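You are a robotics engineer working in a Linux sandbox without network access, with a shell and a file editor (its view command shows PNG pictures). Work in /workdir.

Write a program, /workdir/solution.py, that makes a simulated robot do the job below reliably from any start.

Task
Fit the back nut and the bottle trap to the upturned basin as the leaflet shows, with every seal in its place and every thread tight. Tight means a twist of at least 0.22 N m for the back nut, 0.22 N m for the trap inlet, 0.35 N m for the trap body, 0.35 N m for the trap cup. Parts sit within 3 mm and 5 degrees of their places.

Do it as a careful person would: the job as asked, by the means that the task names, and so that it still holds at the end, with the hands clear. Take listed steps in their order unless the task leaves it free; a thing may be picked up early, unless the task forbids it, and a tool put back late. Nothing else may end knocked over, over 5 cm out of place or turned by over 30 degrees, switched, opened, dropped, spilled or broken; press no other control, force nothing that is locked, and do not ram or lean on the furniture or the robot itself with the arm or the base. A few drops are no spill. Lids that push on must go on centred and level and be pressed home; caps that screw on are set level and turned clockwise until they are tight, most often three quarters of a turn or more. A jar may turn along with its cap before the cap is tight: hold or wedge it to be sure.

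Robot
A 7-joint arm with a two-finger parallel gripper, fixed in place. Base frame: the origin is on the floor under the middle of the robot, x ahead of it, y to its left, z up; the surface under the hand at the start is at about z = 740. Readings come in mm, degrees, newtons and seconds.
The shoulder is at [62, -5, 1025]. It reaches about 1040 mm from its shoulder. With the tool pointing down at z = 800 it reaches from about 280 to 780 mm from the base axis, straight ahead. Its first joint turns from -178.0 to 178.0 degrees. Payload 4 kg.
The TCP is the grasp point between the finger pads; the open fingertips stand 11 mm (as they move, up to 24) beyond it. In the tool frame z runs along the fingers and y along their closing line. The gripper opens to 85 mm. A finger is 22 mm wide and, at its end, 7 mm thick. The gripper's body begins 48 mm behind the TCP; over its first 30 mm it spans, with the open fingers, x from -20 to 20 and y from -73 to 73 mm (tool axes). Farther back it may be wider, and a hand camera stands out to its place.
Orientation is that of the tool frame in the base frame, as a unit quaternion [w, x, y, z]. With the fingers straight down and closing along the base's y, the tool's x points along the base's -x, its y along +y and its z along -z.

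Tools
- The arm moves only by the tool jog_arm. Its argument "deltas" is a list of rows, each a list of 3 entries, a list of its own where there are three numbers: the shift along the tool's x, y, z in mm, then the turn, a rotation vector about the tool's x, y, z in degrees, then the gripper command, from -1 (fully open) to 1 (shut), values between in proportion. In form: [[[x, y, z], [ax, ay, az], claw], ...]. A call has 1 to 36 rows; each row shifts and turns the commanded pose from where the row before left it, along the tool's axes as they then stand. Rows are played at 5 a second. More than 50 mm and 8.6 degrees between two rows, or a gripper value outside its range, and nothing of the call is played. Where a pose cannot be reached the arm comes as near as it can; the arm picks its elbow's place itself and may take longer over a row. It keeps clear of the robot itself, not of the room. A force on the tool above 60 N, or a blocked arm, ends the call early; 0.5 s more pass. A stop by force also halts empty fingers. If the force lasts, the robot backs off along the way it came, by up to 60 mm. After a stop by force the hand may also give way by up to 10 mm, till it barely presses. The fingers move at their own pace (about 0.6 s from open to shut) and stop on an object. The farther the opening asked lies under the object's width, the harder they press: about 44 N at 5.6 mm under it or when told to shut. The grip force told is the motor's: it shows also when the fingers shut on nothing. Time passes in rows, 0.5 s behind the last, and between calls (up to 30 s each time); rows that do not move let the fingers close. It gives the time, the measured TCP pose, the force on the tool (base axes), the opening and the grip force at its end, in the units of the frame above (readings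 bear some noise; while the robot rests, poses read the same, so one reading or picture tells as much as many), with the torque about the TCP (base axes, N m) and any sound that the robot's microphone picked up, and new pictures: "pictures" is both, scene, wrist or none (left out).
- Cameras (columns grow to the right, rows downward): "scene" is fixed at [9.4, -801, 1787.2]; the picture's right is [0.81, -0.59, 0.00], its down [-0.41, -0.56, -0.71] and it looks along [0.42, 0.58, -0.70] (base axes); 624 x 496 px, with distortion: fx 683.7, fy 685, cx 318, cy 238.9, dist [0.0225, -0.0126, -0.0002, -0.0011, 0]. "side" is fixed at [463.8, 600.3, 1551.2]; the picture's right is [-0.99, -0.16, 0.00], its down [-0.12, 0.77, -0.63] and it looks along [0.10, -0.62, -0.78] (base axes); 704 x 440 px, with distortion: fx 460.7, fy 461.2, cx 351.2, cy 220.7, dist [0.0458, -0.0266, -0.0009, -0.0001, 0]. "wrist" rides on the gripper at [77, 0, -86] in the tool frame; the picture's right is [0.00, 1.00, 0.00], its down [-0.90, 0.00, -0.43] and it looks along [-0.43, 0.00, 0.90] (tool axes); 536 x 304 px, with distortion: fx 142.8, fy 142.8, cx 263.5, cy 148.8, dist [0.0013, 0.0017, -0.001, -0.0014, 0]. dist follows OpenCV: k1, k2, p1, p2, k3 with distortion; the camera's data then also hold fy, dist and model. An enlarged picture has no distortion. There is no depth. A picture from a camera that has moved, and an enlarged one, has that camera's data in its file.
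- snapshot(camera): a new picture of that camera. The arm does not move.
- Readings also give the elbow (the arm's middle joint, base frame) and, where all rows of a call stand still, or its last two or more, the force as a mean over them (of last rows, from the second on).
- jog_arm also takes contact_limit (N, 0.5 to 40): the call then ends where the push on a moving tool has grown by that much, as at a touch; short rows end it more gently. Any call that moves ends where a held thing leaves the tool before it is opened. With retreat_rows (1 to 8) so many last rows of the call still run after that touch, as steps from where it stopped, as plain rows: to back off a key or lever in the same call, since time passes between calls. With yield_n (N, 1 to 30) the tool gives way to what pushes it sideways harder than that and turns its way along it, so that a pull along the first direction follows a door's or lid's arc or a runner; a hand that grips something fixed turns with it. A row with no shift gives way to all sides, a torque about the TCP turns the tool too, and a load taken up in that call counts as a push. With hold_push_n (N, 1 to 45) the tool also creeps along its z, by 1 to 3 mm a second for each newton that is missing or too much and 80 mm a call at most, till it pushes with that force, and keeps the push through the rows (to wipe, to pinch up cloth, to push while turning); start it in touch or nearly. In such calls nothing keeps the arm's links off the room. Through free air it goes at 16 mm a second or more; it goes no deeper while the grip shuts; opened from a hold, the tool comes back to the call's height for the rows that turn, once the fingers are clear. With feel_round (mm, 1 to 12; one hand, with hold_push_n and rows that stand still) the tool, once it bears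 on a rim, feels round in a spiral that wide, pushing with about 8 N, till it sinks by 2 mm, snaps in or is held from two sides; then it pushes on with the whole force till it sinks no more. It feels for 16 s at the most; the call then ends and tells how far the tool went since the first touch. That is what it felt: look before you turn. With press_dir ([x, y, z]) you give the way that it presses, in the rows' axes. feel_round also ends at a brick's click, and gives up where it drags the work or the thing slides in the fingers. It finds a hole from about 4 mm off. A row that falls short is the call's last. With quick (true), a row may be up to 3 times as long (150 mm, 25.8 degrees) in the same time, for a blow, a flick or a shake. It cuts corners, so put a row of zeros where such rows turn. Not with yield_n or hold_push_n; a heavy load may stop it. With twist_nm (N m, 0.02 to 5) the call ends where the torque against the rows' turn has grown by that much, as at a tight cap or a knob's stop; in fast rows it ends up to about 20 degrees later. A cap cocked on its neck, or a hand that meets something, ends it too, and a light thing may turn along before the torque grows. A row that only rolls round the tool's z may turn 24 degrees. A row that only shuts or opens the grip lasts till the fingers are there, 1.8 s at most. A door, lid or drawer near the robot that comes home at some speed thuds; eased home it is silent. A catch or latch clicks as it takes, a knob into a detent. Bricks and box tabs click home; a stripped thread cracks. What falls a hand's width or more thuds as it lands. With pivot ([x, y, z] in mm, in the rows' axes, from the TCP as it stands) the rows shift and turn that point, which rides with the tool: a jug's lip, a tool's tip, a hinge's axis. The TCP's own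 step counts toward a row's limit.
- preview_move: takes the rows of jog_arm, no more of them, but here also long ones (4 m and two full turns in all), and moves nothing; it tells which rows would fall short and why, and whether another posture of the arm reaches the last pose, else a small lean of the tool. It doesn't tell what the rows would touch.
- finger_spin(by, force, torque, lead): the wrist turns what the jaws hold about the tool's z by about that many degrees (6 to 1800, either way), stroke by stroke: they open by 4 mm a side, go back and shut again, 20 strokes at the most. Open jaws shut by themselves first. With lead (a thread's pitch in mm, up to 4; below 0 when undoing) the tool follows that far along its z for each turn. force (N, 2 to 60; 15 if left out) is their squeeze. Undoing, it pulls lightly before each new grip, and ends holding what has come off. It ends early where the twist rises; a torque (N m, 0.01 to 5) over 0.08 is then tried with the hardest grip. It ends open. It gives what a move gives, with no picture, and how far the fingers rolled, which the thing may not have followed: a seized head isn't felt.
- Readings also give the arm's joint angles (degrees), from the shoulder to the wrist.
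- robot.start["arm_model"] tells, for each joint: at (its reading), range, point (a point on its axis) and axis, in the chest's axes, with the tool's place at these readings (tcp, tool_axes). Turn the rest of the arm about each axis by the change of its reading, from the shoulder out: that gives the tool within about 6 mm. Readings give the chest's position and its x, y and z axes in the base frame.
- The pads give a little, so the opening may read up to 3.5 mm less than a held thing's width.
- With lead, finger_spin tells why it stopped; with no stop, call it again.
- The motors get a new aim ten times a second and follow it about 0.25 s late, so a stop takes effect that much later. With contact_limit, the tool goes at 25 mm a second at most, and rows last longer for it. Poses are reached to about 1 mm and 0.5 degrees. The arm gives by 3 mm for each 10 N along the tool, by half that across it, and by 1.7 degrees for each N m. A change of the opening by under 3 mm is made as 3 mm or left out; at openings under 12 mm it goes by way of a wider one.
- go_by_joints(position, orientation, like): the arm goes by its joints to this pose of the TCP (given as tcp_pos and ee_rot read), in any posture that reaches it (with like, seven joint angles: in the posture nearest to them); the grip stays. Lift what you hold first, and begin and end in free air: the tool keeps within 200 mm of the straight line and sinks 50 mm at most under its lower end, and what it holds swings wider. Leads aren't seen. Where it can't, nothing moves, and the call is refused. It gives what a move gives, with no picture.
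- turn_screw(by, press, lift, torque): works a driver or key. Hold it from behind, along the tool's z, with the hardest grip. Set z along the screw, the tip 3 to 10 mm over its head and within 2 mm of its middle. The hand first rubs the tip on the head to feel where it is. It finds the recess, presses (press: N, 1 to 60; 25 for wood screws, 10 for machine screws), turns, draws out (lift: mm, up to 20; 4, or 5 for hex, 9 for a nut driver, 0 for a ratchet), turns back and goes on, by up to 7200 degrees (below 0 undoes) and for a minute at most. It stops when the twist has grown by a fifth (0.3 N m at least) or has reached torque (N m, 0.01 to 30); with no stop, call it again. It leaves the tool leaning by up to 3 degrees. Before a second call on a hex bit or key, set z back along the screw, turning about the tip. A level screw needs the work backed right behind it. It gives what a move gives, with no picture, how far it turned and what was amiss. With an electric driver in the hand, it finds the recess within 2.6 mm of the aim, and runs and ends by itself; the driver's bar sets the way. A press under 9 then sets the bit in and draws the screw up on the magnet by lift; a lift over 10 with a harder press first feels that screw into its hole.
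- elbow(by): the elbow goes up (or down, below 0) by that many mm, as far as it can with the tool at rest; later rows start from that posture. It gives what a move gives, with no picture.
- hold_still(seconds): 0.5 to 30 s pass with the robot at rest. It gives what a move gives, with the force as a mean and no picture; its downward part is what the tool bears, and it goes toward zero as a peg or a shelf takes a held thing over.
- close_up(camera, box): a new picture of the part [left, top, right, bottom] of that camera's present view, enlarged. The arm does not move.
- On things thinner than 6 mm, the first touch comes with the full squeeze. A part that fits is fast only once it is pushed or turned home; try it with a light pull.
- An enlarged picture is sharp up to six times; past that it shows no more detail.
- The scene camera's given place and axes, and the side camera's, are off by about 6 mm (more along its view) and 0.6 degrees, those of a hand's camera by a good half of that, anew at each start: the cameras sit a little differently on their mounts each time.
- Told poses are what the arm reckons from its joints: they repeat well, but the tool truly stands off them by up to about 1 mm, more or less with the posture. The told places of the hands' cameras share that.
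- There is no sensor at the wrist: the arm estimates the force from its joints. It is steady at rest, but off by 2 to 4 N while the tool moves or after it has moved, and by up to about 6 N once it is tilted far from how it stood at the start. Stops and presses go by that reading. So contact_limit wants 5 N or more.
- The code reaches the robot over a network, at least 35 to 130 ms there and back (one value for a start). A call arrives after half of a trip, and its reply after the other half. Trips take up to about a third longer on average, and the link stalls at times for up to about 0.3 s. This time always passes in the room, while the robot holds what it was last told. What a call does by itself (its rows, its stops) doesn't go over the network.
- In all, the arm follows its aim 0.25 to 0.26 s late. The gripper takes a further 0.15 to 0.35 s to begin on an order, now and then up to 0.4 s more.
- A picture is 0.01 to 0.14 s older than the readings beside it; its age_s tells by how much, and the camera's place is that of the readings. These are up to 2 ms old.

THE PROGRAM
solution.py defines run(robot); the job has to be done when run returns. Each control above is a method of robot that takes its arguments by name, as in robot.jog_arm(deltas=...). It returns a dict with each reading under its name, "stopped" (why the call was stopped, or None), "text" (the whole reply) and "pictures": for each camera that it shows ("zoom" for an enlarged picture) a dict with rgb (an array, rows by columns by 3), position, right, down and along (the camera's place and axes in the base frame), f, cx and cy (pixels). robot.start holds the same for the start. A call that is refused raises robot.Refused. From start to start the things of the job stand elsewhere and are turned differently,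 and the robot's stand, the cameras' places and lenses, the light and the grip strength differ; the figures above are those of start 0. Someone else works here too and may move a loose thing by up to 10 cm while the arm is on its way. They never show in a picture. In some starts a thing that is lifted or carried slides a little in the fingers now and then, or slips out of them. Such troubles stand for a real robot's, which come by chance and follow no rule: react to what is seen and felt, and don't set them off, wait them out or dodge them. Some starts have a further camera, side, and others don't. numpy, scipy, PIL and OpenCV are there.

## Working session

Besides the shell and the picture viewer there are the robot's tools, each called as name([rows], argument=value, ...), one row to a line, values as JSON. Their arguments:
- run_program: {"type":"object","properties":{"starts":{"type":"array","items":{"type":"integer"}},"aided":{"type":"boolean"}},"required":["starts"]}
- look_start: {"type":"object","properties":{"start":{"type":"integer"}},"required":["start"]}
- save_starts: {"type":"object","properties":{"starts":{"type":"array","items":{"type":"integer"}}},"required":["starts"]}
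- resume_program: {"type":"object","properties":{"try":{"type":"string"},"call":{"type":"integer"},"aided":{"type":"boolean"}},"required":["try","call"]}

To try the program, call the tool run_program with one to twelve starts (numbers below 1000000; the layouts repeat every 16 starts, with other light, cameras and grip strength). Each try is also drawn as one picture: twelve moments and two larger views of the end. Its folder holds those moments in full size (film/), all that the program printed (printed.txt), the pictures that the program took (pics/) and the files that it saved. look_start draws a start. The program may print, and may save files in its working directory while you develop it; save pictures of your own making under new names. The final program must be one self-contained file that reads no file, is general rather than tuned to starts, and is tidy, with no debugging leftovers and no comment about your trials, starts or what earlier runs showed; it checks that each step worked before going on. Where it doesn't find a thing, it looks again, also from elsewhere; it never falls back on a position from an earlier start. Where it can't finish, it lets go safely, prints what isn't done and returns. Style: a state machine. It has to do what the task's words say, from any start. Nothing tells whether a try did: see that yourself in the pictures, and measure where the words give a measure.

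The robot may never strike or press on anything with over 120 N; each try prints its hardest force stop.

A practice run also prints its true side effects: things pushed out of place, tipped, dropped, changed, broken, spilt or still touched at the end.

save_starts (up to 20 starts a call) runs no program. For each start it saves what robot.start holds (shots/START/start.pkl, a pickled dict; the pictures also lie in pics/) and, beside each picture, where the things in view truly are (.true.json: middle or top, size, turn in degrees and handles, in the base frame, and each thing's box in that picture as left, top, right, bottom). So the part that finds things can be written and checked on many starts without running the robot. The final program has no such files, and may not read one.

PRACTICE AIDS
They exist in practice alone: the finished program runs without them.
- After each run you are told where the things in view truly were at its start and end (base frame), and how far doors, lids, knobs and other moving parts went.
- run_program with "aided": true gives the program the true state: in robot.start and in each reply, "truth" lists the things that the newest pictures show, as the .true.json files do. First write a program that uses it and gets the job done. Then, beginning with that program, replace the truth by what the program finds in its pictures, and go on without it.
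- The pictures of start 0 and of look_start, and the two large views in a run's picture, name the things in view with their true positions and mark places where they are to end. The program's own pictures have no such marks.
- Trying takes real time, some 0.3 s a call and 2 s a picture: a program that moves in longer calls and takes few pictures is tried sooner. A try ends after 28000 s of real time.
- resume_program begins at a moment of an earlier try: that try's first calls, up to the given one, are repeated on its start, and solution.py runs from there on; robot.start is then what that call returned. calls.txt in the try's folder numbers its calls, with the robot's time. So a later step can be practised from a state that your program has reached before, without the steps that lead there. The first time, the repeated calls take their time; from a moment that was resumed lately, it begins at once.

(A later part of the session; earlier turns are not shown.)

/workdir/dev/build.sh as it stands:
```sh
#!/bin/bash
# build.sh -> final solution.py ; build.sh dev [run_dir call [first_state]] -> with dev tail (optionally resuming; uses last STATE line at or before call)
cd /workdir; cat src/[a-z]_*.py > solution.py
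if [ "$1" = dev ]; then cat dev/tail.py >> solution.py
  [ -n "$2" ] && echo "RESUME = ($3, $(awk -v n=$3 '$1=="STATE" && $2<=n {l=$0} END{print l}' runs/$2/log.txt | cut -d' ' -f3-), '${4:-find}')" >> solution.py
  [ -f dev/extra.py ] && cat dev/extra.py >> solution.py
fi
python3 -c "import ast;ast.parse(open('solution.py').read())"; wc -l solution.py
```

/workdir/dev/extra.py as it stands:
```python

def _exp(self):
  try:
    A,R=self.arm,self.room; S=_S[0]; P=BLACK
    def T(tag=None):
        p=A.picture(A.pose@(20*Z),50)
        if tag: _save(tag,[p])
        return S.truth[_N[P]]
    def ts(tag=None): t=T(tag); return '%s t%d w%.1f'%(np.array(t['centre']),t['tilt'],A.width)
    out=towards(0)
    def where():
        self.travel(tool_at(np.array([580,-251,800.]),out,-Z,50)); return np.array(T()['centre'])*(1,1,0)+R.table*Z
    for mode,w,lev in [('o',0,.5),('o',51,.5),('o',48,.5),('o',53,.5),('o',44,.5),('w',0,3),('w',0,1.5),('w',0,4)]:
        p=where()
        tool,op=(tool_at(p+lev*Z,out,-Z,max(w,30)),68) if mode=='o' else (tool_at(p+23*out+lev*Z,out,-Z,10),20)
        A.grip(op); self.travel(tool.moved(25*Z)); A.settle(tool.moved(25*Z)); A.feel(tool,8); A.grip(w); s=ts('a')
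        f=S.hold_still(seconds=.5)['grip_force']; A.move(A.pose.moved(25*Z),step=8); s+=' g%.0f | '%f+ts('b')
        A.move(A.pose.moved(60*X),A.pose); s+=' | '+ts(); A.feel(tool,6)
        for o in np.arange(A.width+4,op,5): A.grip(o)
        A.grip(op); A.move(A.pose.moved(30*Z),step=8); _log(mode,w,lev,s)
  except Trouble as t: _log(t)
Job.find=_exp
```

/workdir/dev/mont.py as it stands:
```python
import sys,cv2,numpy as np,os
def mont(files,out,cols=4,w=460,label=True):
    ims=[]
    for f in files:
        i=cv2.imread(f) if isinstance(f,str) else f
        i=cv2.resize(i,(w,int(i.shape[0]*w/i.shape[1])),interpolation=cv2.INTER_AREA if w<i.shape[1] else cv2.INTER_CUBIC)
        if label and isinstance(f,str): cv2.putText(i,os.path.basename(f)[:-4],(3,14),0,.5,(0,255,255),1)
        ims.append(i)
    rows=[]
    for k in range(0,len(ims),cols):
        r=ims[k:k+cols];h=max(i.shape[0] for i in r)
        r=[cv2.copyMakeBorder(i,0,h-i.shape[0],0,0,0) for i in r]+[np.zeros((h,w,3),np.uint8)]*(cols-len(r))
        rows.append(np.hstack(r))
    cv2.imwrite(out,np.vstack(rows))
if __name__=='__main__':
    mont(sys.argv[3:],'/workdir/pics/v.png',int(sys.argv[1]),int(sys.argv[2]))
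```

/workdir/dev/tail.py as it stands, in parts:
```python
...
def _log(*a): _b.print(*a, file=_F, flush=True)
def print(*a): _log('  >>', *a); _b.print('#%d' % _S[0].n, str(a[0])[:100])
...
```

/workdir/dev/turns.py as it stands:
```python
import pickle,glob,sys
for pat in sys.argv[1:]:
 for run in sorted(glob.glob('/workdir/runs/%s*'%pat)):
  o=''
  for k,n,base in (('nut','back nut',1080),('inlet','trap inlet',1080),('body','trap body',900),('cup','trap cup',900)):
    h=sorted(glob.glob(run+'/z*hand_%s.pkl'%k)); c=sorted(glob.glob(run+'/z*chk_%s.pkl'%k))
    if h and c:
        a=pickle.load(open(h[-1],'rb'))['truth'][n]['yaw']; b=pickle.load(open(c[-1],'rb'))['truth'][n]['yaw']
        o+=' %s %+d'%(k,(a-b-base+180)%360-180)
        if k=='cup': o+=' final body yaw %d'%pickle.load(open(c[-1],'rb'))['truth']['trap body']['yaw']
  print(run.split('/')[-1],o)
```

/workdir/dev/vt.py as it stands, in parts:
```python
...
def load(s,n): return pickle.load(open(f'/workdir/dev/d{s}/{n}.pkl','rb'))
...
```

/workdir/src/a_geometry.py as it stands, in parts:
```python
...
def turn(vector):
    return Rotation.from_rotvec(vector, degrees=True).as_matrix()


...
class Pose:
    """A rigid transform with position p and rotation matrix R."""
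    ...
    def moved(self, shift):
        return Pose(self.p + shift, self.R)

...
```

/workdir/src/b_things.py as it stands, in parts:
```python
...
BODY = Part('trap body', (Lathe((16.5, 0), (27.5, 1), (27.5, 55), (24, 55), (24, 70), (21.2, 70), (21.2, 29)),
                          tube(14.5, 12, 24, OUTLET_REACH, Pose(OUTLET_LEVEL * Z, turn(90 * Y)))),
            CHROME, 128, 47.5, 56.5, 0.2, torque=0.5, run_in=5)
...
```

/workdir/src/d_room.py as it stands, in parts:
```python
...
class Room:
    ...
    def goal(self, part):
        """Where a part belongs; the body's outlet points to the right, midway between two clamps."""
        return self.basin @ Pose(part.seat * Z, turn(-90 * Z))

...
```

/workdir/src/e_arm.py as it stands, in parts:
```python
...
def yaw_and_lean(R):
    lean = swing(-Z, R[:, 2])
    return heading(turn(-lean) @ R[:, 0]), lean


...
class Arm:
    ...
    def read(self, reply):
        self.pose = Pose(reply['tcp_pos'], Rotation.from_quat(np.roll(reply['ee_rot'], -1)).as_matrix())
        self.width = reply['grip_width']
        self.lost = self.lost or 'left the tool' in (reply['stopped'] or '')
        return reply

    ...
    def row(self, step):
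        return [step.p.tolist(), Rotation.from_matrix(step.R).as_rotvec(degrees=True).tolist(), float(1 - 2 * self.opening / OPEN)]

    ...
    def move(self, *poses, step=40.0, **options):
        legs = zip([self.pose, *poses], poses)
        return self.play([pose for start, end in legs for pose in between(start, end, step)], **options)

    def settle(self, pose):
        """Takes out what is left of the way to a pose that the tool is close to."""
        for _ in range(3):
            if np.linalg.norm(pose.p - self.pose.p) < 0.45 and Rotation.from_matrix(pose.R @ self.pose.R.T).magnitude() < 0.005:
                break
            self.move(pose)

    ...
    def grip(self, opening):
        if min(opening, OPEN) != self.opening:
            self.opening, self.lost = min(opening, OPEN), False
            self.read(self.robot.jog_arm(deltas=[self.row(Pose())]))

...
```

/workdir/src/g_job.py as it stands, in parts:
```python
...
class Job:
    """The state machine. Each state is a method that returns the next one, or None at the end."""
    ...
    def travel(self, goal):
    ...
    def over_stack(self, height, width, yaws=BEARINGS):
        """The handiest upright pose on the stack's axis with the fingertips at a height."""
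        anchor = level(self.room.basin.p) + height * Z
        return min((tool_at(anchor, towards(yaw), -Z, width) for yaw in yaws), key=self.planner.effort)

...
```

```bash
cd /workdir && mv dev/extra.py dev/extra_black.py && dev/build.sh dev && nproc
```

```text
1693 solution.py
2
```

run_program(starts=[2,3,4,9,10,12], aided=true)

```text
start 2: the program ran to its end; ended at 1645 s after 659 calls; force stops 0; side effects: none; picture: runs/041_start2/film.png
truly, at the start (base frame, mm): thick black washer middle [429.0, 154.0, 764.0], turned -97.0 degrees; white washer middle [531.0, 243.0, 762.0], turned -97.0 degrees; blue seal middle [702.0, 109.0, 745.0], turned -62.0 degrees; red seal middle [441.0, 254.0, 762.0], turned -97.0 degrees; dip tube middle [575.0, -218.0, 770.0], turned 67.0 degrees; green seal middle [608.0, 133.0, 762.0], turned -97.0 degrees; back nut middle [680.0, 203.0, 754.0], turned 10.0 degrees; trap inlet middle [711.0, -253.0, 763.0], turned 134.0 degrees; trap body middle [581.0, -336.0, 767.0], turned -171.0 degrees; trap cup middle [494.0, -214.0, 764.0], turned -104.0 degrees; seal board middle [525.0, 193.0, 751.0], turned -97.0 degrees
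truly, at the end (base frame, mm): thick black washer middle [619.0, -49.0, 814.0], turned -152.0 degrees; white washer middle [618.0, -49.0, 820.0], turned -142.0 degrees; blue seal middle [618.0, -50.0, 853.0], turned -62.0 degrees; red seal middle [618.0, -50.0, 865.0], turned -85.0 degrees; dip tube middle [618.0, -50.0, 927.0], turned 85.0 degrees; green seal middle [618.0, -50.0, 925.0], turned -89.0 degrees; back nut middle [618.0, -50.0, 829.0], turned -2.0 degrees; trap inlet middle [618.0, -50.0, 866.0], turned 132.0 degrees; trap body middle [619.0, -61.0, 903.0], turned -85.0 degrees; trap cup middle [618.0, -50.0, 951.0], turned 97.0 degrees; seal board middle [518.0, 196.0, 751.0], turned -96.0 degrees
#164 back nut: pick: it is no longer where it was seen
#370 trap body: pick: the fingers met something on the way in
#384 trap body: pick: the fingers met something on the way in
#398 trap body: pick: the fingers met something on the way in
#412 trap body: pick: the fingers met something on the way in
#426 trap body: pick: the fingers met something on the way in
#613 trap cup: pick: the fingers do not hold it
#659 The trap is fitted.
calls 659 clock 1644 cpu 377

start 3: the program ran to its end; ended at 1371 s after 580 calls; force stops 0; side effects: none; picture: runs/041_start3/film.png
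truly, at the start (base frame, mm): thick black washer middle [518.0, 160.0, 764.0], turned -71.0 degrees; white washer middle [570.0, 284.0, 762.0], turned -71.0 degrees; blue seal middle [765.0, 62.0, 745.0], turned -83.0 degrees; red seal middle [485.0, 255.0, 762.0], turned -71.0 degrees; dip tube middle [698.0, -261.0, 770.0], turned -155.0 degrees; green seal middle [688.0, 220.0, 762.0], turned -71.0 degrees; back nut middle [645.0, 334.0, 759.0], turned -150.0 degrees; trap inlet middle [365.0, -53.0, 763.0], turned 72.0 degrees; trap body middle [468.0, -341.0, 767.0], turned 173.0 degrees; trap cup middle [409.0, -225.0, 764.0], turned 34.0 degrees; seal board middle [586.0, 237.0, 751.0], turned -71.0 degrees
truly, at the end (base frame, mm): thick black washer middle [619.0, -49.0, 814.0], turned -87.0 degrees; white washer middle [618.0, -50.0, 820.0], turned -86.0 degrees; blue seal middle [618.0, -50.0, 853.0], turned -74.0 degrees; red seal middle [618.0, -49.0, 865.0], turned -105.0 degrees; dip tube middle [618.0, -50.0, 927.0], turned -156.0 degrees; green seal middle [618.0, -50.0, 925.0], turned -92.0 degrees; back nut middle [618.0, -50.0, 829.0], turned -150.0 degrees; trap inlet middle [618.0, -50.0, 866.0], turned 56.0 degrees; trap body middle [617.0, -61.0, 903.0], turned -96.0 degrees; trap cup middle [618.0, -50.0, 951.0], turned -146.0 degrees
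#580 The trap is fitted.
calls 580 clock 1371 cpu 271

start 4: the program ran to its end; ended at 1422 s after 548 calls; force stops 0; side effects: none; picture: runs/041_start4/film.png
truly, at the start (base frame, mm): thick black washer middle [492.0, 147.0, 764.0], turned -100.0 degrees; white washer middle [597.0, 230.0, 762.0], turned -100.0 degrees; blue seal middle [678.0, 33.0, 745.0], turned 85.0 degrees; red seal middle [509.0, 246.0, 762.0], turned -100.0 degrees; dip tube middle [419.0, -333.0, 770.0], turned -128.0 degrees; green seal middle [669.0, 117.0, 762.0], turned -100.0 degrees; back nut middle [724.0, 262.0, 755.0], turned 134.0 degrees; trap inlet middle [449.0, -252.0, 763.0], turned -152.0 degrees; trap body middle [517.0, -445.0, 767.0], turned -163.0 degrees; trap cup middle [613.0, -337.0, 764.0], turned 76.0 degrees
truly, at the end (base frame, mm): thick black washer middle [619.0, -150.0, 814.0], turned -128.0 degrees; white washer middle [618.0, -150.0, 820.0], turned -100.0 degrees; blue seal middle [618.0, -149.0, 853.0], turned 89.0 degrees; red seal middle [619.0, -150.0, 865.0], turned -133.0 degrees; dip tube middle [618.0, -151.0, 927.0], turned -101.0 degrees; green seal middle [618.0, -150.0, 925.0], turned -111.0 degrees; back nut middle [618.0, -150.0, 829.0], turned 95.0 degrees; trap inlet middle [618.0, -150.0, 866.0], turned -152.0 degrees; trap body middle [616.0, -161.0, 903.0], turned -99.0 degrees; trap cup middle [618.0, -150.0, 951.0], turned -112.0 degrees
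#548 The trap is fitted.
calls 548 clock 1422 cpu 358

start 9: the program ran to its end; ended at 1730 s after 659 calls; force stops 0; side effects: none; picture: runs/041_start9/film.png
truly, at the start (base frame, mm): thick black washer middle [496.0, 116.0, 764.0], turned -83.0 degrees; white washer middle [573.0, 227.0, 762.0], turned -83.0 degrees; blue seal middle [566.0, 75.0, 752.0], turned 24.0 degrees; red seal middle [484.0, 216.0, 762.0], turned -83.0 degrees; dip tube middle [698.0, -351.0, 770.0], turned -171.0 degrees; green seal middle [674.0, 138.0, 762.0], turned -83.0 degrees; back nut middle [714.0, 220.0, 757.0], turned 29.0 degrees; trap inlet middle [650.0, -280.0, 763.0], turned -140.0 degrees; trap body middle [496.0, -181.0, 767.0], turned 11.0 degrees; trap cup middle [641.0, -467.0, 764.0], turned -142.0 degrees; seal board middle [579.0, 177.0, 751.0], turned -83.0 degrees
truly, at the end (base frame, mm): thick black washer middle [718.0, -100.0, 814.0], turned -86.0 degrees; white washer middle [718.0, -101.0, 820.0], turned -82.0 degrees; blue seal middle [719.0, -100.0, 853.0], turned 59.0 degrees; red seal middle [718.0, -100.0, 865.0], turned -175.0 degrees; dip tube middle [718.0, -100.0, 927.0], turned -176.0 degrees; green seal middle [718.0, -99.0, 925.0], turned -106.0 degrees; back nut middle [718.0, -100.0, 829.0], turned -15.0 degrees; trap inlet middle [718.0, -100.0, 866.0], turned -122.0 degrees; trap body middle [720.0, -111.0, 903.0], turned -82.0 degrees; trap cup middle [718.0, -100.0, 951.0], turned 26.0 degrees
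#105 black washer: pick: the fingers do not hold it
#586 trap cup: carry: stopped in row 3: the arm was blocked; the commanded pose is now the measured one
#587 trap cup: set_down: stopped in row 5: the held thing left the tool; the commanded pose is now the me
#659 The trap is fitted.
calls 659 clock 1730 cpu 455

start 10: the program ran to its end; ended at 1410 s after 547 calls; force stops 0; side effects: none; picture: runs/041_start10/film.png
truly, at the start (base frame, mm): thick black washer middle [449.0, 172.0, 764.0], turned -100.0 degrees; white washer middle [555.0, 255.0, 762.0], turned -100.0 degrees; blue seal middle [450.0, 12.0, 745.0], turned -148.0 degrees; red seal middle [466.0, 270.0, 762.0], turned -100.0 degrees; dip tube middle [668.0, -401.0, 770.0], turned 3.0 degrees; green seal middle [627.0, 142.0, 762.0], turned -100.0 degrees; back nut middle [708.0, 219.0, 754.0], turned 31.0 degrees; trap inlet middle [486.0, -385.0, 763.0], turned 157.0 degrees; trap body middle [671.0, -492.0, 767.0], turned -94.0 degrees; trap cup middle [601.0, -321.0, 764.0], turned 169.0 degrees
truly, at the end (base frame, mm): thick black washer middle [619.0, -100.0, 814.0], turned -159.0 degrees; white washer middle [618.0, -100.0, 820.0], turned -129.0 degrees; blue seal middle [617.0, -100.0, 853.0], turned -150.0 degrees; red seal middle [619.0, -100.0, 865.0], turned -139.0 degrees; dip tube middle [618.0, -101.0, 927.0], turned -3.0 degrees; green seal middle [618.0, -100.0, 925.0], turned -120.0 degrees; back nut middle [618.0, -100.0, 829.0], turned 32.0 degrees; trap inlet middle [618.0, -100.0, 866.0], turned 152.0 degrees; trap body middle [617.0, -111.0, 903.0], turned -93.0 degrees; trap cup middle [618.0, -100.0, 951.0], turned -22.0 degrees
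#547 The trap is fitted.
calls 547 clock 1410 cpu 277

start 12: the program ran to its end; ended at 1463 s after 575 calls; force stops 0; side effects: none; picture: runs/041_start12/film.png
truly, at the start (base frame, mm): thick black washer middle [492.0, 199.0, 764.0], turned -108.0 degrees; white washer middle [608.0, 268.0, 762.0], turned -108.0 degrees; blue seal middle [404.0, -18.0, 745.0], turned -128.0 degrees; red seal middle [522.0, 295.0, 762.0], turned -108.0 degrees; dip tube middle [653.0, -561.0, 770.0], turned -115.0 degrees; green seal middle [664.0, 145.0, 762.0], turned -108.0 degrees; back nut middle [627.0, 82.0, 747.0], turned 71.0 degrees; trap inlet middle [460.0, -247.0, 763.0], turned 158.0 degrees; trap body middle [710.0, -377.0, 767.0], turned -148.0 degrees; trap cup middle [609.0, -390.0, 764.0], turned 168.0 degrees
truly, at the end (base frame, mm): thick black washer middle [619.0, -100.0, 814.0], turned -137.0 degrees; white washer middle [619.0, -100.0, 820.0], turned -137.0 degrees; blue seal middle [618.0, -100.0, 853.0], turned -164.0 degrees; red seal middle [619.0, -100.0, 865.0], turned -130.0 degrees; dip tube middle [618.0, -100.0, 927.0], turned -128.0 degrees; green seal middle [618.0, -99.0, 925.0], turned -108.0 degrees; back nut middle [618.0, -100.0, 829.0], turned 14.0 degrees; trap inlet middle [618.0, -100.0, 866.0], turned 159.0 degrees; trap body middle [615.0, -111.0, 903.0], turned -106.0 degrees; trap cup middle [618.0, -100.0, 951.0], turned 0.0 degrees
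#247 trap inlet: pick: it is no longer where it was seen
#397 trap body: carry: stopped in row 3: the held thing left the tool; the commanded pose is now the meas
#575 The trap is fitted.
calls 575 clock 1463 cpu 405
```

```bash
cd /workdir && cp -r src /workdir/dev/src_041 && python3 dev/an.py 041 && python3 dev/turns.py 041
```

```text
== 041_start10

 black#0 BEGIN SURVEY CALIBRATE SEARCH f p c pl k 
 white#125 f p c pl k 
 nut#153 f p c pl T 910 180! k 
 blue#192 f p c pl k 
 inlet#224 f p c pl T 860 193! k 
 red#264 f u f p c pl k 
 body#314 f p sd f p c pl T 880 21! k yaw-86/-87 
 tube#377 f p c pl k 
 green#408 f u f p c pl k PRESS k PRESS k PRESS k PRESS k 
 cup#509 f p c pl T 850 52! k 
 -#546 FINISH {>> The trap is fitted.}
== 041_start12

 black#0 BEGIN SURVEY CALIBRATE SEARCH f p c pl k 
 white#127 f p c pl k 
 nut#158 f p c pl T 960 135! k 
 blue#200 f p c pl k 
 inlet#238 f p (z029 con err[20.7, 62.6, 0.4] t0/0) {it is no longer where it was seen} RECOVER LET_GO f (z030 none) SURVEY SEARCH f p c pl T 920 143! k 
 red#310 f u f p c pl k 
 body#362 f p sd f (z044 rec err[1.9, 2.4, -0.1] t0/0) p c {stopped in row 3: the held thing left the tool; the commande} RECOVER LET_GO f p c pl T 850 41! k yaw-94/-95 
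 tube#439 f p c pl k 
 green#473 f u f p c pl k PRESS k 
 cup#534 f p c pl T 850 143! k 
 -#574 FINISH {>> The trap is fitted.}
== 041_start2

 black#0 BEGIN SURVEY CALIBRATE SEARCH f p c pl k 
 white#123 f p c pl k 
 nut#155 f p (z021 con err[-54.5, 13.3, 7.5] t12/0) {it is no longer where it was seen} RECOVER LET_GO f (z022 none) SURVEY SEARCH f p c pl T 960 95! k 
 blue#231 f p c pl k 
 inlet#264 f p c pl T 890 187! k 
 red#306 f u f p c (z040 slid[-0.5, -0.5, -3.3]) pl k 
 body#357 f p {the fingers met something on the way in} RECOVER LET_GO f p {the fingers met something on the way in} RECOVER LET_GO f p {the fingers met something on the way in} RECOVER LET_GO f p {the fingers met something on the way in} RECOVER LET_GO f p {the fingers met something on the way in} RECOVER LET_GO f p sd f p c pl T 870 59! k yaw-80/-81 
 tube#488 f p c pl k 
 green#520 f u f u f p c pl k PRESS k 
 cup#598 f p {the fingers do not hold it} RECOVER LET_GO f p c pl T 870 31! k 
 -#658 FINISH {>> The trap is fitted.}
== 041_start3

 black#0 BEGIN SURVEY CALIBRATE SEARCH f p c pl k 
 white#126 f p c pl k 
 nut#160 f p c pl T 890 181! k 
 blue#202 f p c pl k 
 inlet#240 f p c pl T 960 125! k 
 red#280 f u f p c pl k PRESS k PRESS k PRESS k 
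 body#369 f p sd f p c pl T 896! k yaw-90/-92 
 tube#428 f p c pl k 
 green#459 f u f u f p c pl k PRESS k 
 cup#538 f p c pl T 871! k 
 -#579 FINISH {>> The trap is fitted.}
== 041_start4

 black#0 BEGIN SURVEY CALIBRATE SEARCH f p c pl k 
 white#127 f p c pl k (z019 on_ err[1.9, 2.1, -2.7] t6/0) PRESS k (z020 on_ err[2.0, 2.1, -2.7] t5/0) PRESS k 
 nut#189 f p c pl T 940 126! k (z025 on_ err[1.4, 2.3, -0.6] t2/0) 
 blue#230 f p c pl k 
 inlet#266 f p c pl T 860 218! k 
 red#305 f u f p c pl k 
 body#357 f (z039 rec err[2.8, 0.9, -0.3] t90/90) p (z040 con err[2.6, 0.5, -0.3] t90/90) sd f (z041 rec err[2.4, 0.0, -0.9] t0/0) p c pl T 840 71! k yaw-94/-95 
 tube#420 f p c pl k 
 green#454 f u f p c pl k 
 cup#505 f p c (z056 in_ err[5.0, -0.8, 1.3] t11/0) (z056 slid[4.4, -0.3, -1.9]) pl FEELROUND T 890 21! k 
 -#547 FINISH {>> The trap is fitted.}
== 041_start9

 black#0 BEGIN SURVEY CALIBRATE SEARCH f p {the fingers do not hold it} RECOVER LET_GO f p c pl k 
 white#140 f p c pl k 
 nut#172 f p c (z024 in_ err[1.8, 1.1, 1.7] t10/4) pl T 900 193! k 
 blue#214 f p c pl k 
 inlet#250 f p c pl T 840 218! k 
 red#289 f u f p c (z037 in_ err[0.4, 0.7, -2.6] t9/15) pl k PRESS k 
 body#355 f p sd f (z042 rec err[0.5, 2.3, -0.1] t0/0) p (z043 con err[0.5, 2.5, -0.1] t0/0) c (z044 in_ err[3.2, 0.5, -0.5] t0/0) pl T 830 193! k yaw-73/-75 
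 tube#418 f p c pl k 
 green#452 f u f u f p c pl k PRESS k PRESS k PRESS k 
 cup#560 f p c (z061 in_ err[4.8, -1.3, 5.5] t9/0) (z061 slid[5.1, -0.2, -7.1]) pl FEELROUND c {stopped in row 3: the arm was blocked; the commanded pose is} RECOVER sd {stopped in row 5: the held thing left the tool; the commande} LET_GO f (z062 none) SURVEY SEARCH (z064 none) (z065 none) (z066 none) (z067 none) (z068 none) k T 892! k 
 -#658 FINISH {>> The trap is fitted.}
041_start10  nut -2 inlet +5 body +8 cup +11 final body yaw -93
041_start12  nut +22 inlet +1 body +10 cup +19 final body yaw -106
041_start2  nut +0 inlet -1 body +12 cup +9 final body yaw -85
041_start3  nut +0 inlet -1 body +13 cup +5 final body yaw -96
041_start4  nut -4 inlet +1 body +11 cup +9 final body yaw -99
041_start9  nut +12 inlet +0 body +9 cup +12 final body yaw -82
```

```bash
cd /workdir && ls shots/0 shots/0/pics | head -30; python3 -c "
import json;d=json.load(open('shots/0/pics/000_scene.true.json'));print(json.dumps(d)[:2500])"; ls runs/041_start9 | head -20; ls runs/041_start9/film; cat dev/turns.py
```

```text
shots/0:
pics
start.pkl

shots/0/pics:
000_scene.json
000_scene.png
000_scene.true.json
000_side.json
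000_side.png
000_side.true.json
000_wrist.json
000_wrist.png
000_wrist.true.json
{"time_s": 0.0, "things": [{"name": "thick black washer", "centre": [571.0, 219.0, 764.0], "size": [55.0, 55.0, 8.0], "yaw": -92.0, "tilt": 0, "foot_top_z": [760.0, 768.0], "box": [243, 194, 268, 213]}, {"name": "white washer", "centre": [664.0, 316.0, 762.0], "size": [55.0, 55.0, 4.0], "yaw": -92.0, "tilt": 0, "foot_top_z": [760.0, 764.0], "box": [256, 159, 279, 175]}, {"name": "blue seal", "centre": [475.0, 61.0, 745.0], "size": [38.0, 38.0, 11.0], "yaw": 49.0, "tilt": 0, "foot_top_z": [740.0, 751.0], "box": [248, 260, 267, 275]}, {"name": "red seal", "centre": [574.0, 319.0, 762.0], "size": [43.0, 43.0, 5.0], "yaw": -92.0, "tilt": 0, "foot_top_z": [760.0, 765.0], "box": [225, 173, 244, 187]}, {"name": "dip tube", "centre": [512.0, -140.0, 770.0], "size": [31.0, 31.0, 60.0], "yaw": 90.0, "tilt": 0, "foot_top_z": [740.0, 800.0], "box": [320, 298, 338, 330]}, {"name": "green seal", "centre": [751.0, 213.0, 762.0], "size": [57.0, 57.0, 4.0], "yaw": -92.0, "tilt": 0, "foot_top_z": [760.0, 764.0], "box": [310, 167, 335, 185]}, {"name": "back nut", "centre": [623.0, 139.0, 747.0], "size": [55.0, 55.0, 15.0], "yaw": 149.0, "tilt": 0, "foot_top_z": [740.0, 755.0], "box": [282, 209, 308, 231]}, {"name": "trap inlet", "centre": [668.0, -427.0, 763.0], "size": [52.0, 52.0, 47.0], "yaw": -65.0, "tilt": 0, "foot_top_z": [740.0, 787.0], "box": [479, 365, 512, 400]}, {"name": "trap body", "centre": [571.0, -342.0, 767.0], "size": [77.0, 54.0, 70.0], "yaw": 109.0, "tilt": 90, "foot_top_z": [740.0, 794.0], "box": [400, 352, 450, 400]}, {"name": "trap cup", "centre": [496.0, -227.0, 764.0], "size": [58.0, 58.0, 48.0], "yaw": -95.0, "tilt": 0, "foot_top_z": [740.0, 788.0], "box": [335, 332, 367, 371]}]}
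calls.txt
film
film.png
log.txt
pics
printed.txt
solution.py
z001_sur.jpg
z001_sur.pkl
z002_rec_black.jpg
z002_rec_black.pkl
z003_rec_white.jpg
z003_rec_white.pkl
z004_rec_nut.jpg
z004_rec_nut.pkl
z005_rec_blue.jpg
z005_rec_blue.pkl
z006_rec_red.jpg
z006_rec_red.pkl
z007_rec_green.jpg
00_0s.png
01_56s.png
02_91s.png
03_166s.png
04_235s.png
05_329s.png
06_452s.png
07_729s.png
08_899s.png
09_1273s.png
10_1494s.png
11_1730s.png
import pickle,glob,sys
for pat in sys.argv[1:]:
 for run in sorted(glob.glob('/workdir/runs/%s*'%pat)):
  o=''
  for k,n,base in (('nut','back nut',1080),('inlet','trap inlet',1080),('body','trap body',900),('cup','trap cup',900)):
    h=sorted(glob.glob(run+'/z*hand_%s.pkl'%k)); c=sorted(glob.glob(run+'/z*chk_%s.pkl'%k))
    if h and c:
        a=pickle.load(open(h[-1],'rb'))['truth'][n]['yaw']; b=pickle.load(open(c[-1],'rb'))['truth'][n]['yaw']
        o+=' %s %+d'%(k,(a-b-base+180)%360-180)
        if k=='cup': o+=' final body yaw %d'%pickle.load(open(c[-1],'rb'))['truth']['trap body']['yaw']
  print(run.split('/')[-1],o)
```

View /workdir/runs/041_start9/film.png

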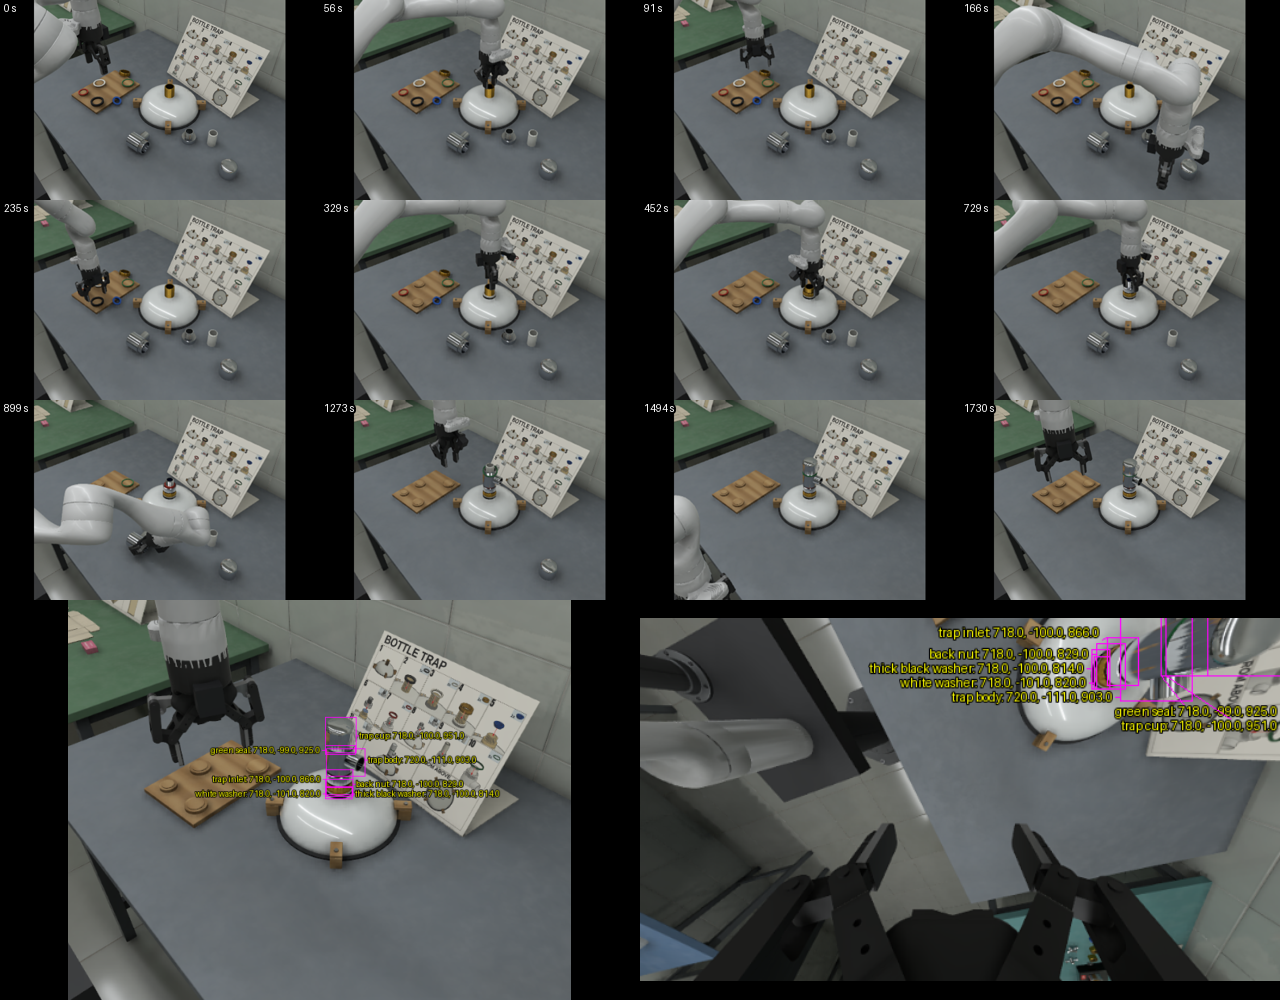

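```bash
cd /workdir && ls dev/d0/ | grep -i leaf; cat dev/pk.py; python3 dev/pk.py 1 1100 dev/d0/leaf_scene.pkl; grep -v "^STATE" runs/041_start9/log.txt | sed -n '/#355/,/#418/p' | cut -c1-220
```

```text
leaf_scene.pkl
leaf_wrist.pkl
import sys,pickle,cv2,os
sys.path.insert(0,'/workdir/dev')
from mont import mont
ims=[]
for f in sys.argv[3:]:
    i=pickle.load(open(f,'rb'))['rgb'][:,:,::-1].copy(); cv2.putText(i,f.split('start')[-1][:-4],(3,14),0,.5,(0,255,255),1); ims.append(i)
mont(ims,'/workdir/pics/v.png',int(sys.argv[1]),int(sys.argv[2]))
#355 t859 FIND body w85.2 tries0
    z040 recognise body [ 479.  -149.2  767.4] 0.27 err[ 0.8 -0.4  0.4] tilt90/90 yaw11/11
#361 t871 PICK body w85.2 tries0
    grasp None 
    grasp pitch 45 open 85 lean 45 -> [ 478.8 -139.6  739.9] tilt 0 lean 45
    z041 confirm True [-0.3  0.2  0. ] 0.33 err[ 0.5 -0.2  0.4] tilt90/90 yaw11/11
    feel left [-0.2  1.  -0.9]
#369 t901 SET_DOWN body w77.3 tries0
    feel left [ 0.3 -0.5 -5.2]
#376 t914 FIND body w85.2 tries1
    z042 recognise body [ 479.2 -138.1  739.9] 0.28 err[ 0.5  2.3 -0.1] tilt0/0 yaw-161/-150
#382 t921 PICK body w85.2 tries1
    grasp pitch 0 open 63 lean 0 
    z043 confirm True [-0.   0.3  0. ] 0.29 err[ 0.5  2.5 -0.1] tilt0/0 yaw-161/-150
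    feel left [0.3 0.9 0.4]
#391 t949 CARRY body w47.5 tries1
    z044 in_hand [-1.1 -1.  -0. ] [ 0. -0. -0.] 0.33 err[ 3.2  0.5 -0.5] tilt0/0 yaw103/114 exp err[ 2.2 -0.5 -0.5] tilt0/0 yaw103/114
#396 t955 PLACE body w47.5 tries1
    feel left [-0.2 -0.1 -2.7]
#402 t963 TIGHTEN body w63.6 tries1
     ! finger_spin  ['fingers rolled: 830.0']
     ! finger_spin  ['fingers rolled: 193.0', 'stopped: the twist at the wrist rose to the torque asked for']
#411 t1084 CHECK body w61.2 tries1
    z045 on_stack [0.1 0.2 0. ] 0.38 err[ 1.1  0.7 -0.1] tilt0/0 yaw-73/-75
#418 t1093 FIND tube w85.2 tries0
```

View /workdir/pics/v.png

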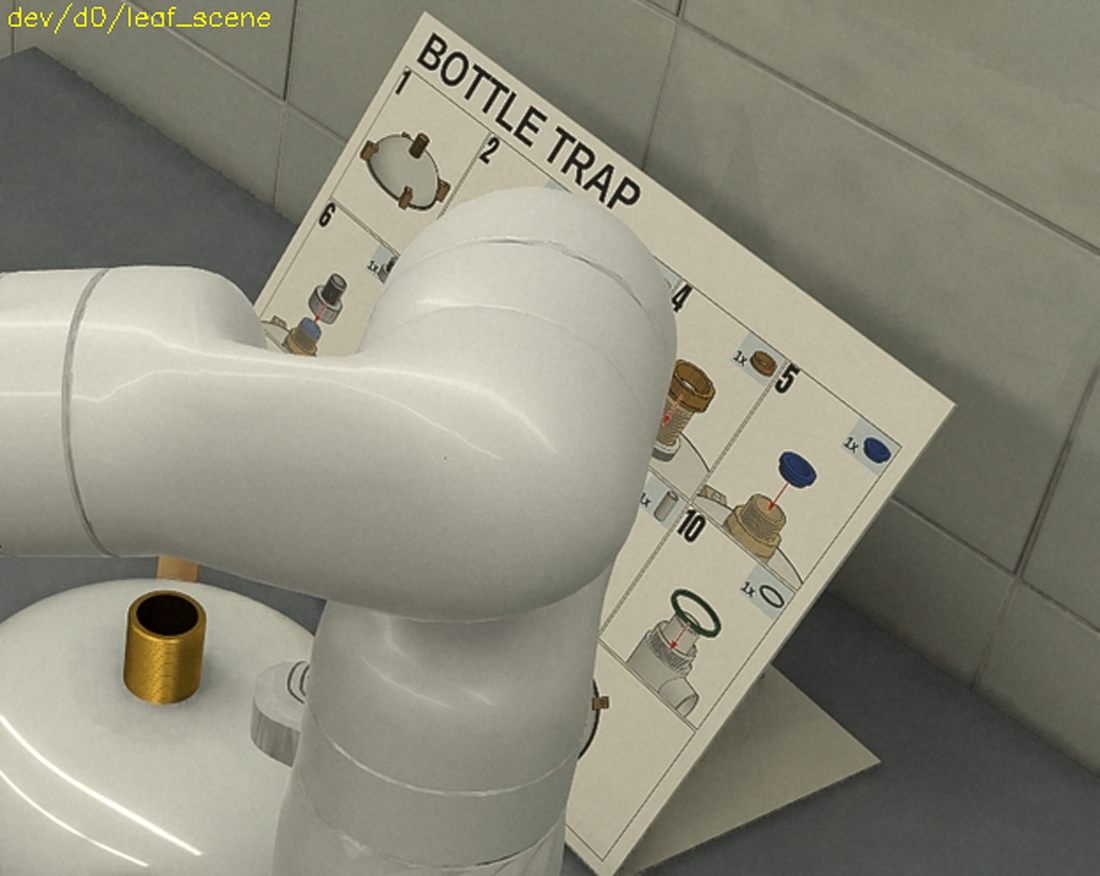

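```bash
cd /workdir && python3 dev/pk.py 1 1000 dev/d0/leaf_wrist.pkl; for s in 2 3 4 9 10 12; do grep -E "body|BODY" runs/041_start$s/log.txt | grep -v STATE >/dev/null; grep -v STATE runs/041_start$s/log.txt | grep yaw | cut -c1-200 | sed 's/.*z0/z0/' | awk '{print $1,$2,$NF}' | tr '\n' ';'; echo; done; ls pics | head -50
```

```text
z010 recognise yaw-171/-171;z042 recognise yaw-171/-171;z043 confirm yaw-171/-171;z044 recognise yaw-171/-171;z045 confirm yaw-171/-171;z046 recognise yaw-172/-171;z047 confirm yaw-172/-171;z048 recognise yaw-171/-171;z049 confirm yaw-171/-171;z050 recognise yaw-172/-171;z051 confirm yaw-172/-171;z052 recognise yaw-171/-171;z053 confirm yaw-171/-171;z054 recognise yaw142/151;z055 confirm yaw142/151;z056 in_hand yaw103/111;z057 on_stack yaw-80/-81;
z009 recognise yaw173/173;z040 recognise yaw173/173;z041 confirm yaw173/173;z042 recognise yaw-43/-45;z043 confirm yaw-43/-45;z044 in_hand yaw103/101;z045 on_stack yaw-90/-92;
z008 recognise yaw-164/-163;z039 recognise yaw-163/-163;z040 confirm yaw-163/-163;z041 recognise yaw137/134;z042 confirm yaw137/134;z043 in_hand yaw102/96;z044 on_stack yaw-94/-95;
z008 recognise yaw11/11;z040 recognise yaw11/11;z041 confirm yaw11/11;z042 recognise yaw-161/-150;z043 confirm yaw-161/-150;z044 in_hand yaw103/114;z045 on_stack yaw-73/-75;
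z010 recognise yaw-94/-94;z037 recognise yaw-94/-94;z038 confirm yaw-94/-94;z039 recognise yaw136/135;z040 confirm yaw136/135;z041 in_hand yaw103/101;z042 on_stack yaw-86/-87;
z009 recognise yaw-148/-148;z042 recognise yaw-148/-148;z043 confirm yaw-148/-148;z044 recognise yaw141/150;z045 confirm yaw141/150;z046 recognise yaw158/153;z047 confirm yaw158/153;z048 in_hand yaw104/95;z049 on_stack yaw-94/-95;
a.png
b.png
leaf.png
m0.png
m1.png
m2.png
m3.png
v.png
v1.png
```

View /workdir/pics/v.png

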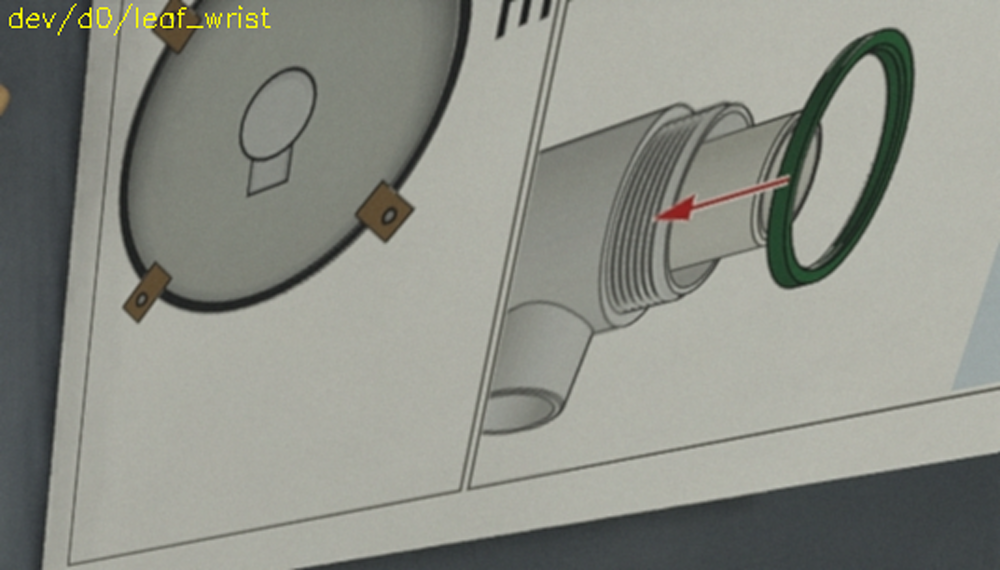

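```bash
cd /workdir && cat > dev/extra.py <<'E'

def _exp(self):
  try:
    A,R=self.arm,self.room; S=_S[0]
    def ts():
        S.snapshot(camera='scene'); r=S.hold_still(seconds=.5); A.read(r)
        return 'roll%.1f M%.2f g%.0f b%d i%d n%d' % (yaw_and_lean(A.pose.R)[0], r['moment'][2], r['grip_force'], *[S.truth[n]['yaw'] for n in ('trap body','trap inlet','back nut')])
    A.grip(62); tool=self.over_stack(R.goal(BODY).p[2]+57, 47.5); self.travel(tool.moved(40*Z)); A.move(tool,step=8); A.settle(tool)
    _log('open',ts()); A.grip(0); _log('shut',ts())
    for sg,n in ((1,14),(-1,10)):
      for k in range(n):
        A.read(S.jog_arm(deltas=[A.row(Pose(R=turn(sg*1.0*Z)))]*2)); _log(sg,ts())
    A.grip(62); _log('open',ts())
  except Trouble as t: _log(t)
Job.find=_exp
E
dev/build.sh dev 041_start10 377
```

```text
1709 solution.py
```

resume_program(try="041_start10", call=377, aided=true)

```text
start 10: the program ran to its end; ended at 1062 s after 84 calls; force stops 0; side effects: none; picture: runs/042_start10/film.png
truly, at the start (base frame, mm): thick black washer middle [449.0, 172.0, 764.0], turned -100.0 degrees; white washer middle [555.0, 255.0, 762.0], turned -100.0 degrees; blue seal middle [450.0, 12.0, 745.0], turned -148.0 degrees; red seal middle [466.0, 270.0, 762.0], turned -100.0 degrees; dip tube middle [668.0, -401.0, 770.0], turned 3.0 degrees; green seal middle [627.0, 142.0, 762.0], turned -100.0 degrees; back nut middle [708.0, 219.0, 754.0], turned 31.0 degrees; trap inlet middle [486.0, -385.0, 763.0], turned 157.0 degrees; trap body middle [671.0, -492.0, 767.0], turned -94.0 degrees; trap cup middle [601.0, -321.0, 764.0], turned 169.0 degrees
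truly, at the end (base frame, mm): thick black washer middle [619.0, -100.0, 814.0], turned -159.0 degrees; white washer middle [618.0, -100.0, 820.0], turned -129.0 degrees; blue seal middle [617.0, -100.0, 853.0], turned -150.0 degrees; red seal middle [619.0, -100.0, 865.0], turned -139.0 degrees; dip tube middle [668.0, -401.0, 770.0], turned 3.0 degrees; green seal middle [623.0, 144.0, 762.0], turned -99.0 degrees; back nut middle [618.0, -100.0, 829.0], turned 32.0 degrees; trap inlet middle [618.0, -100.0, 866.0], turned 153.0 degrees; trap body middle [618.0, -111.0, 903.0], turned -89.0 degrees; trap cup middle [601.0, -321.0, 764.0], turned 169.0 degrees; leaflet middle [882.0, -69.0, 873.0], turned -92.0 degrees; seal board middle [542.0, 208.0, 751.0], turned -99.0 degrees
calls 460 clock 1062 cpu 1
```

```bash
cd /workdir && dev/lg 042_start10
```

```text
open roll44.8 M0.12 g0 b-87 i152 n32
shut roll44.7 M0.21 g37 b-87 i152 n32
1 roll43.3 M0.10 g36 b-87 i152 n32
1 roll40.9 M0.09 g36 b-87 i152 n32
1 roll38.9 M-0.11 g35 b-87 i152 n32
1 roll36.8 M-0.22 g34 b-87 i152 n32
1 roll34.7 M0.04 g33 b-87 i152 n32
1 roll33.4 M0.23 g32 b-87 i153 n32
1 roll31.6 M0.16 g32 b-88 i152 n32
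1 roll29.7 M0.32 g32 b-89 i152 n32
1 roll27.8 M0.81 g33 b-90 i152 n32
1 roll25.8 M0.53 g34 b-91 i151 n32
1 roll24.1 M0.79 g34 b-92 i151 n32
1 roll21.8 M0.61 g35 b-92 i150 n32
1 roll19.9 M0.67 g36 b-93 i150 n32
1 roll17.9 M0.41 g36 b-93 i150 n32
-1 roll18.6 M-0.15 g36 b-93 i150 n32
-1 roll21.1 M0.21 g35 b-93 i150 n32
-1 roll23.0 M0.00 g34 b-93 i150 n32
-1 roll25.1 M0.33 g33 b-93 i150 n32
-1 roll27.1 M0.26 g32 b-93 i150 n32
-1 roll28.2 M-0.12 g32 b-92 i150 n32
-1 roll30.5 M-0.16 g32 b-91 i151 n32
-1 roll32.4 M-0.40 g34 b-91 i152 n32
-1 roll34.3 M-0.32 g34 b-90 i152 n32
-1 roll36.4 M-0.45 g34 b-89 i153 n32
open roll36.8 M0.15 g0 b-89 i153 n32
```

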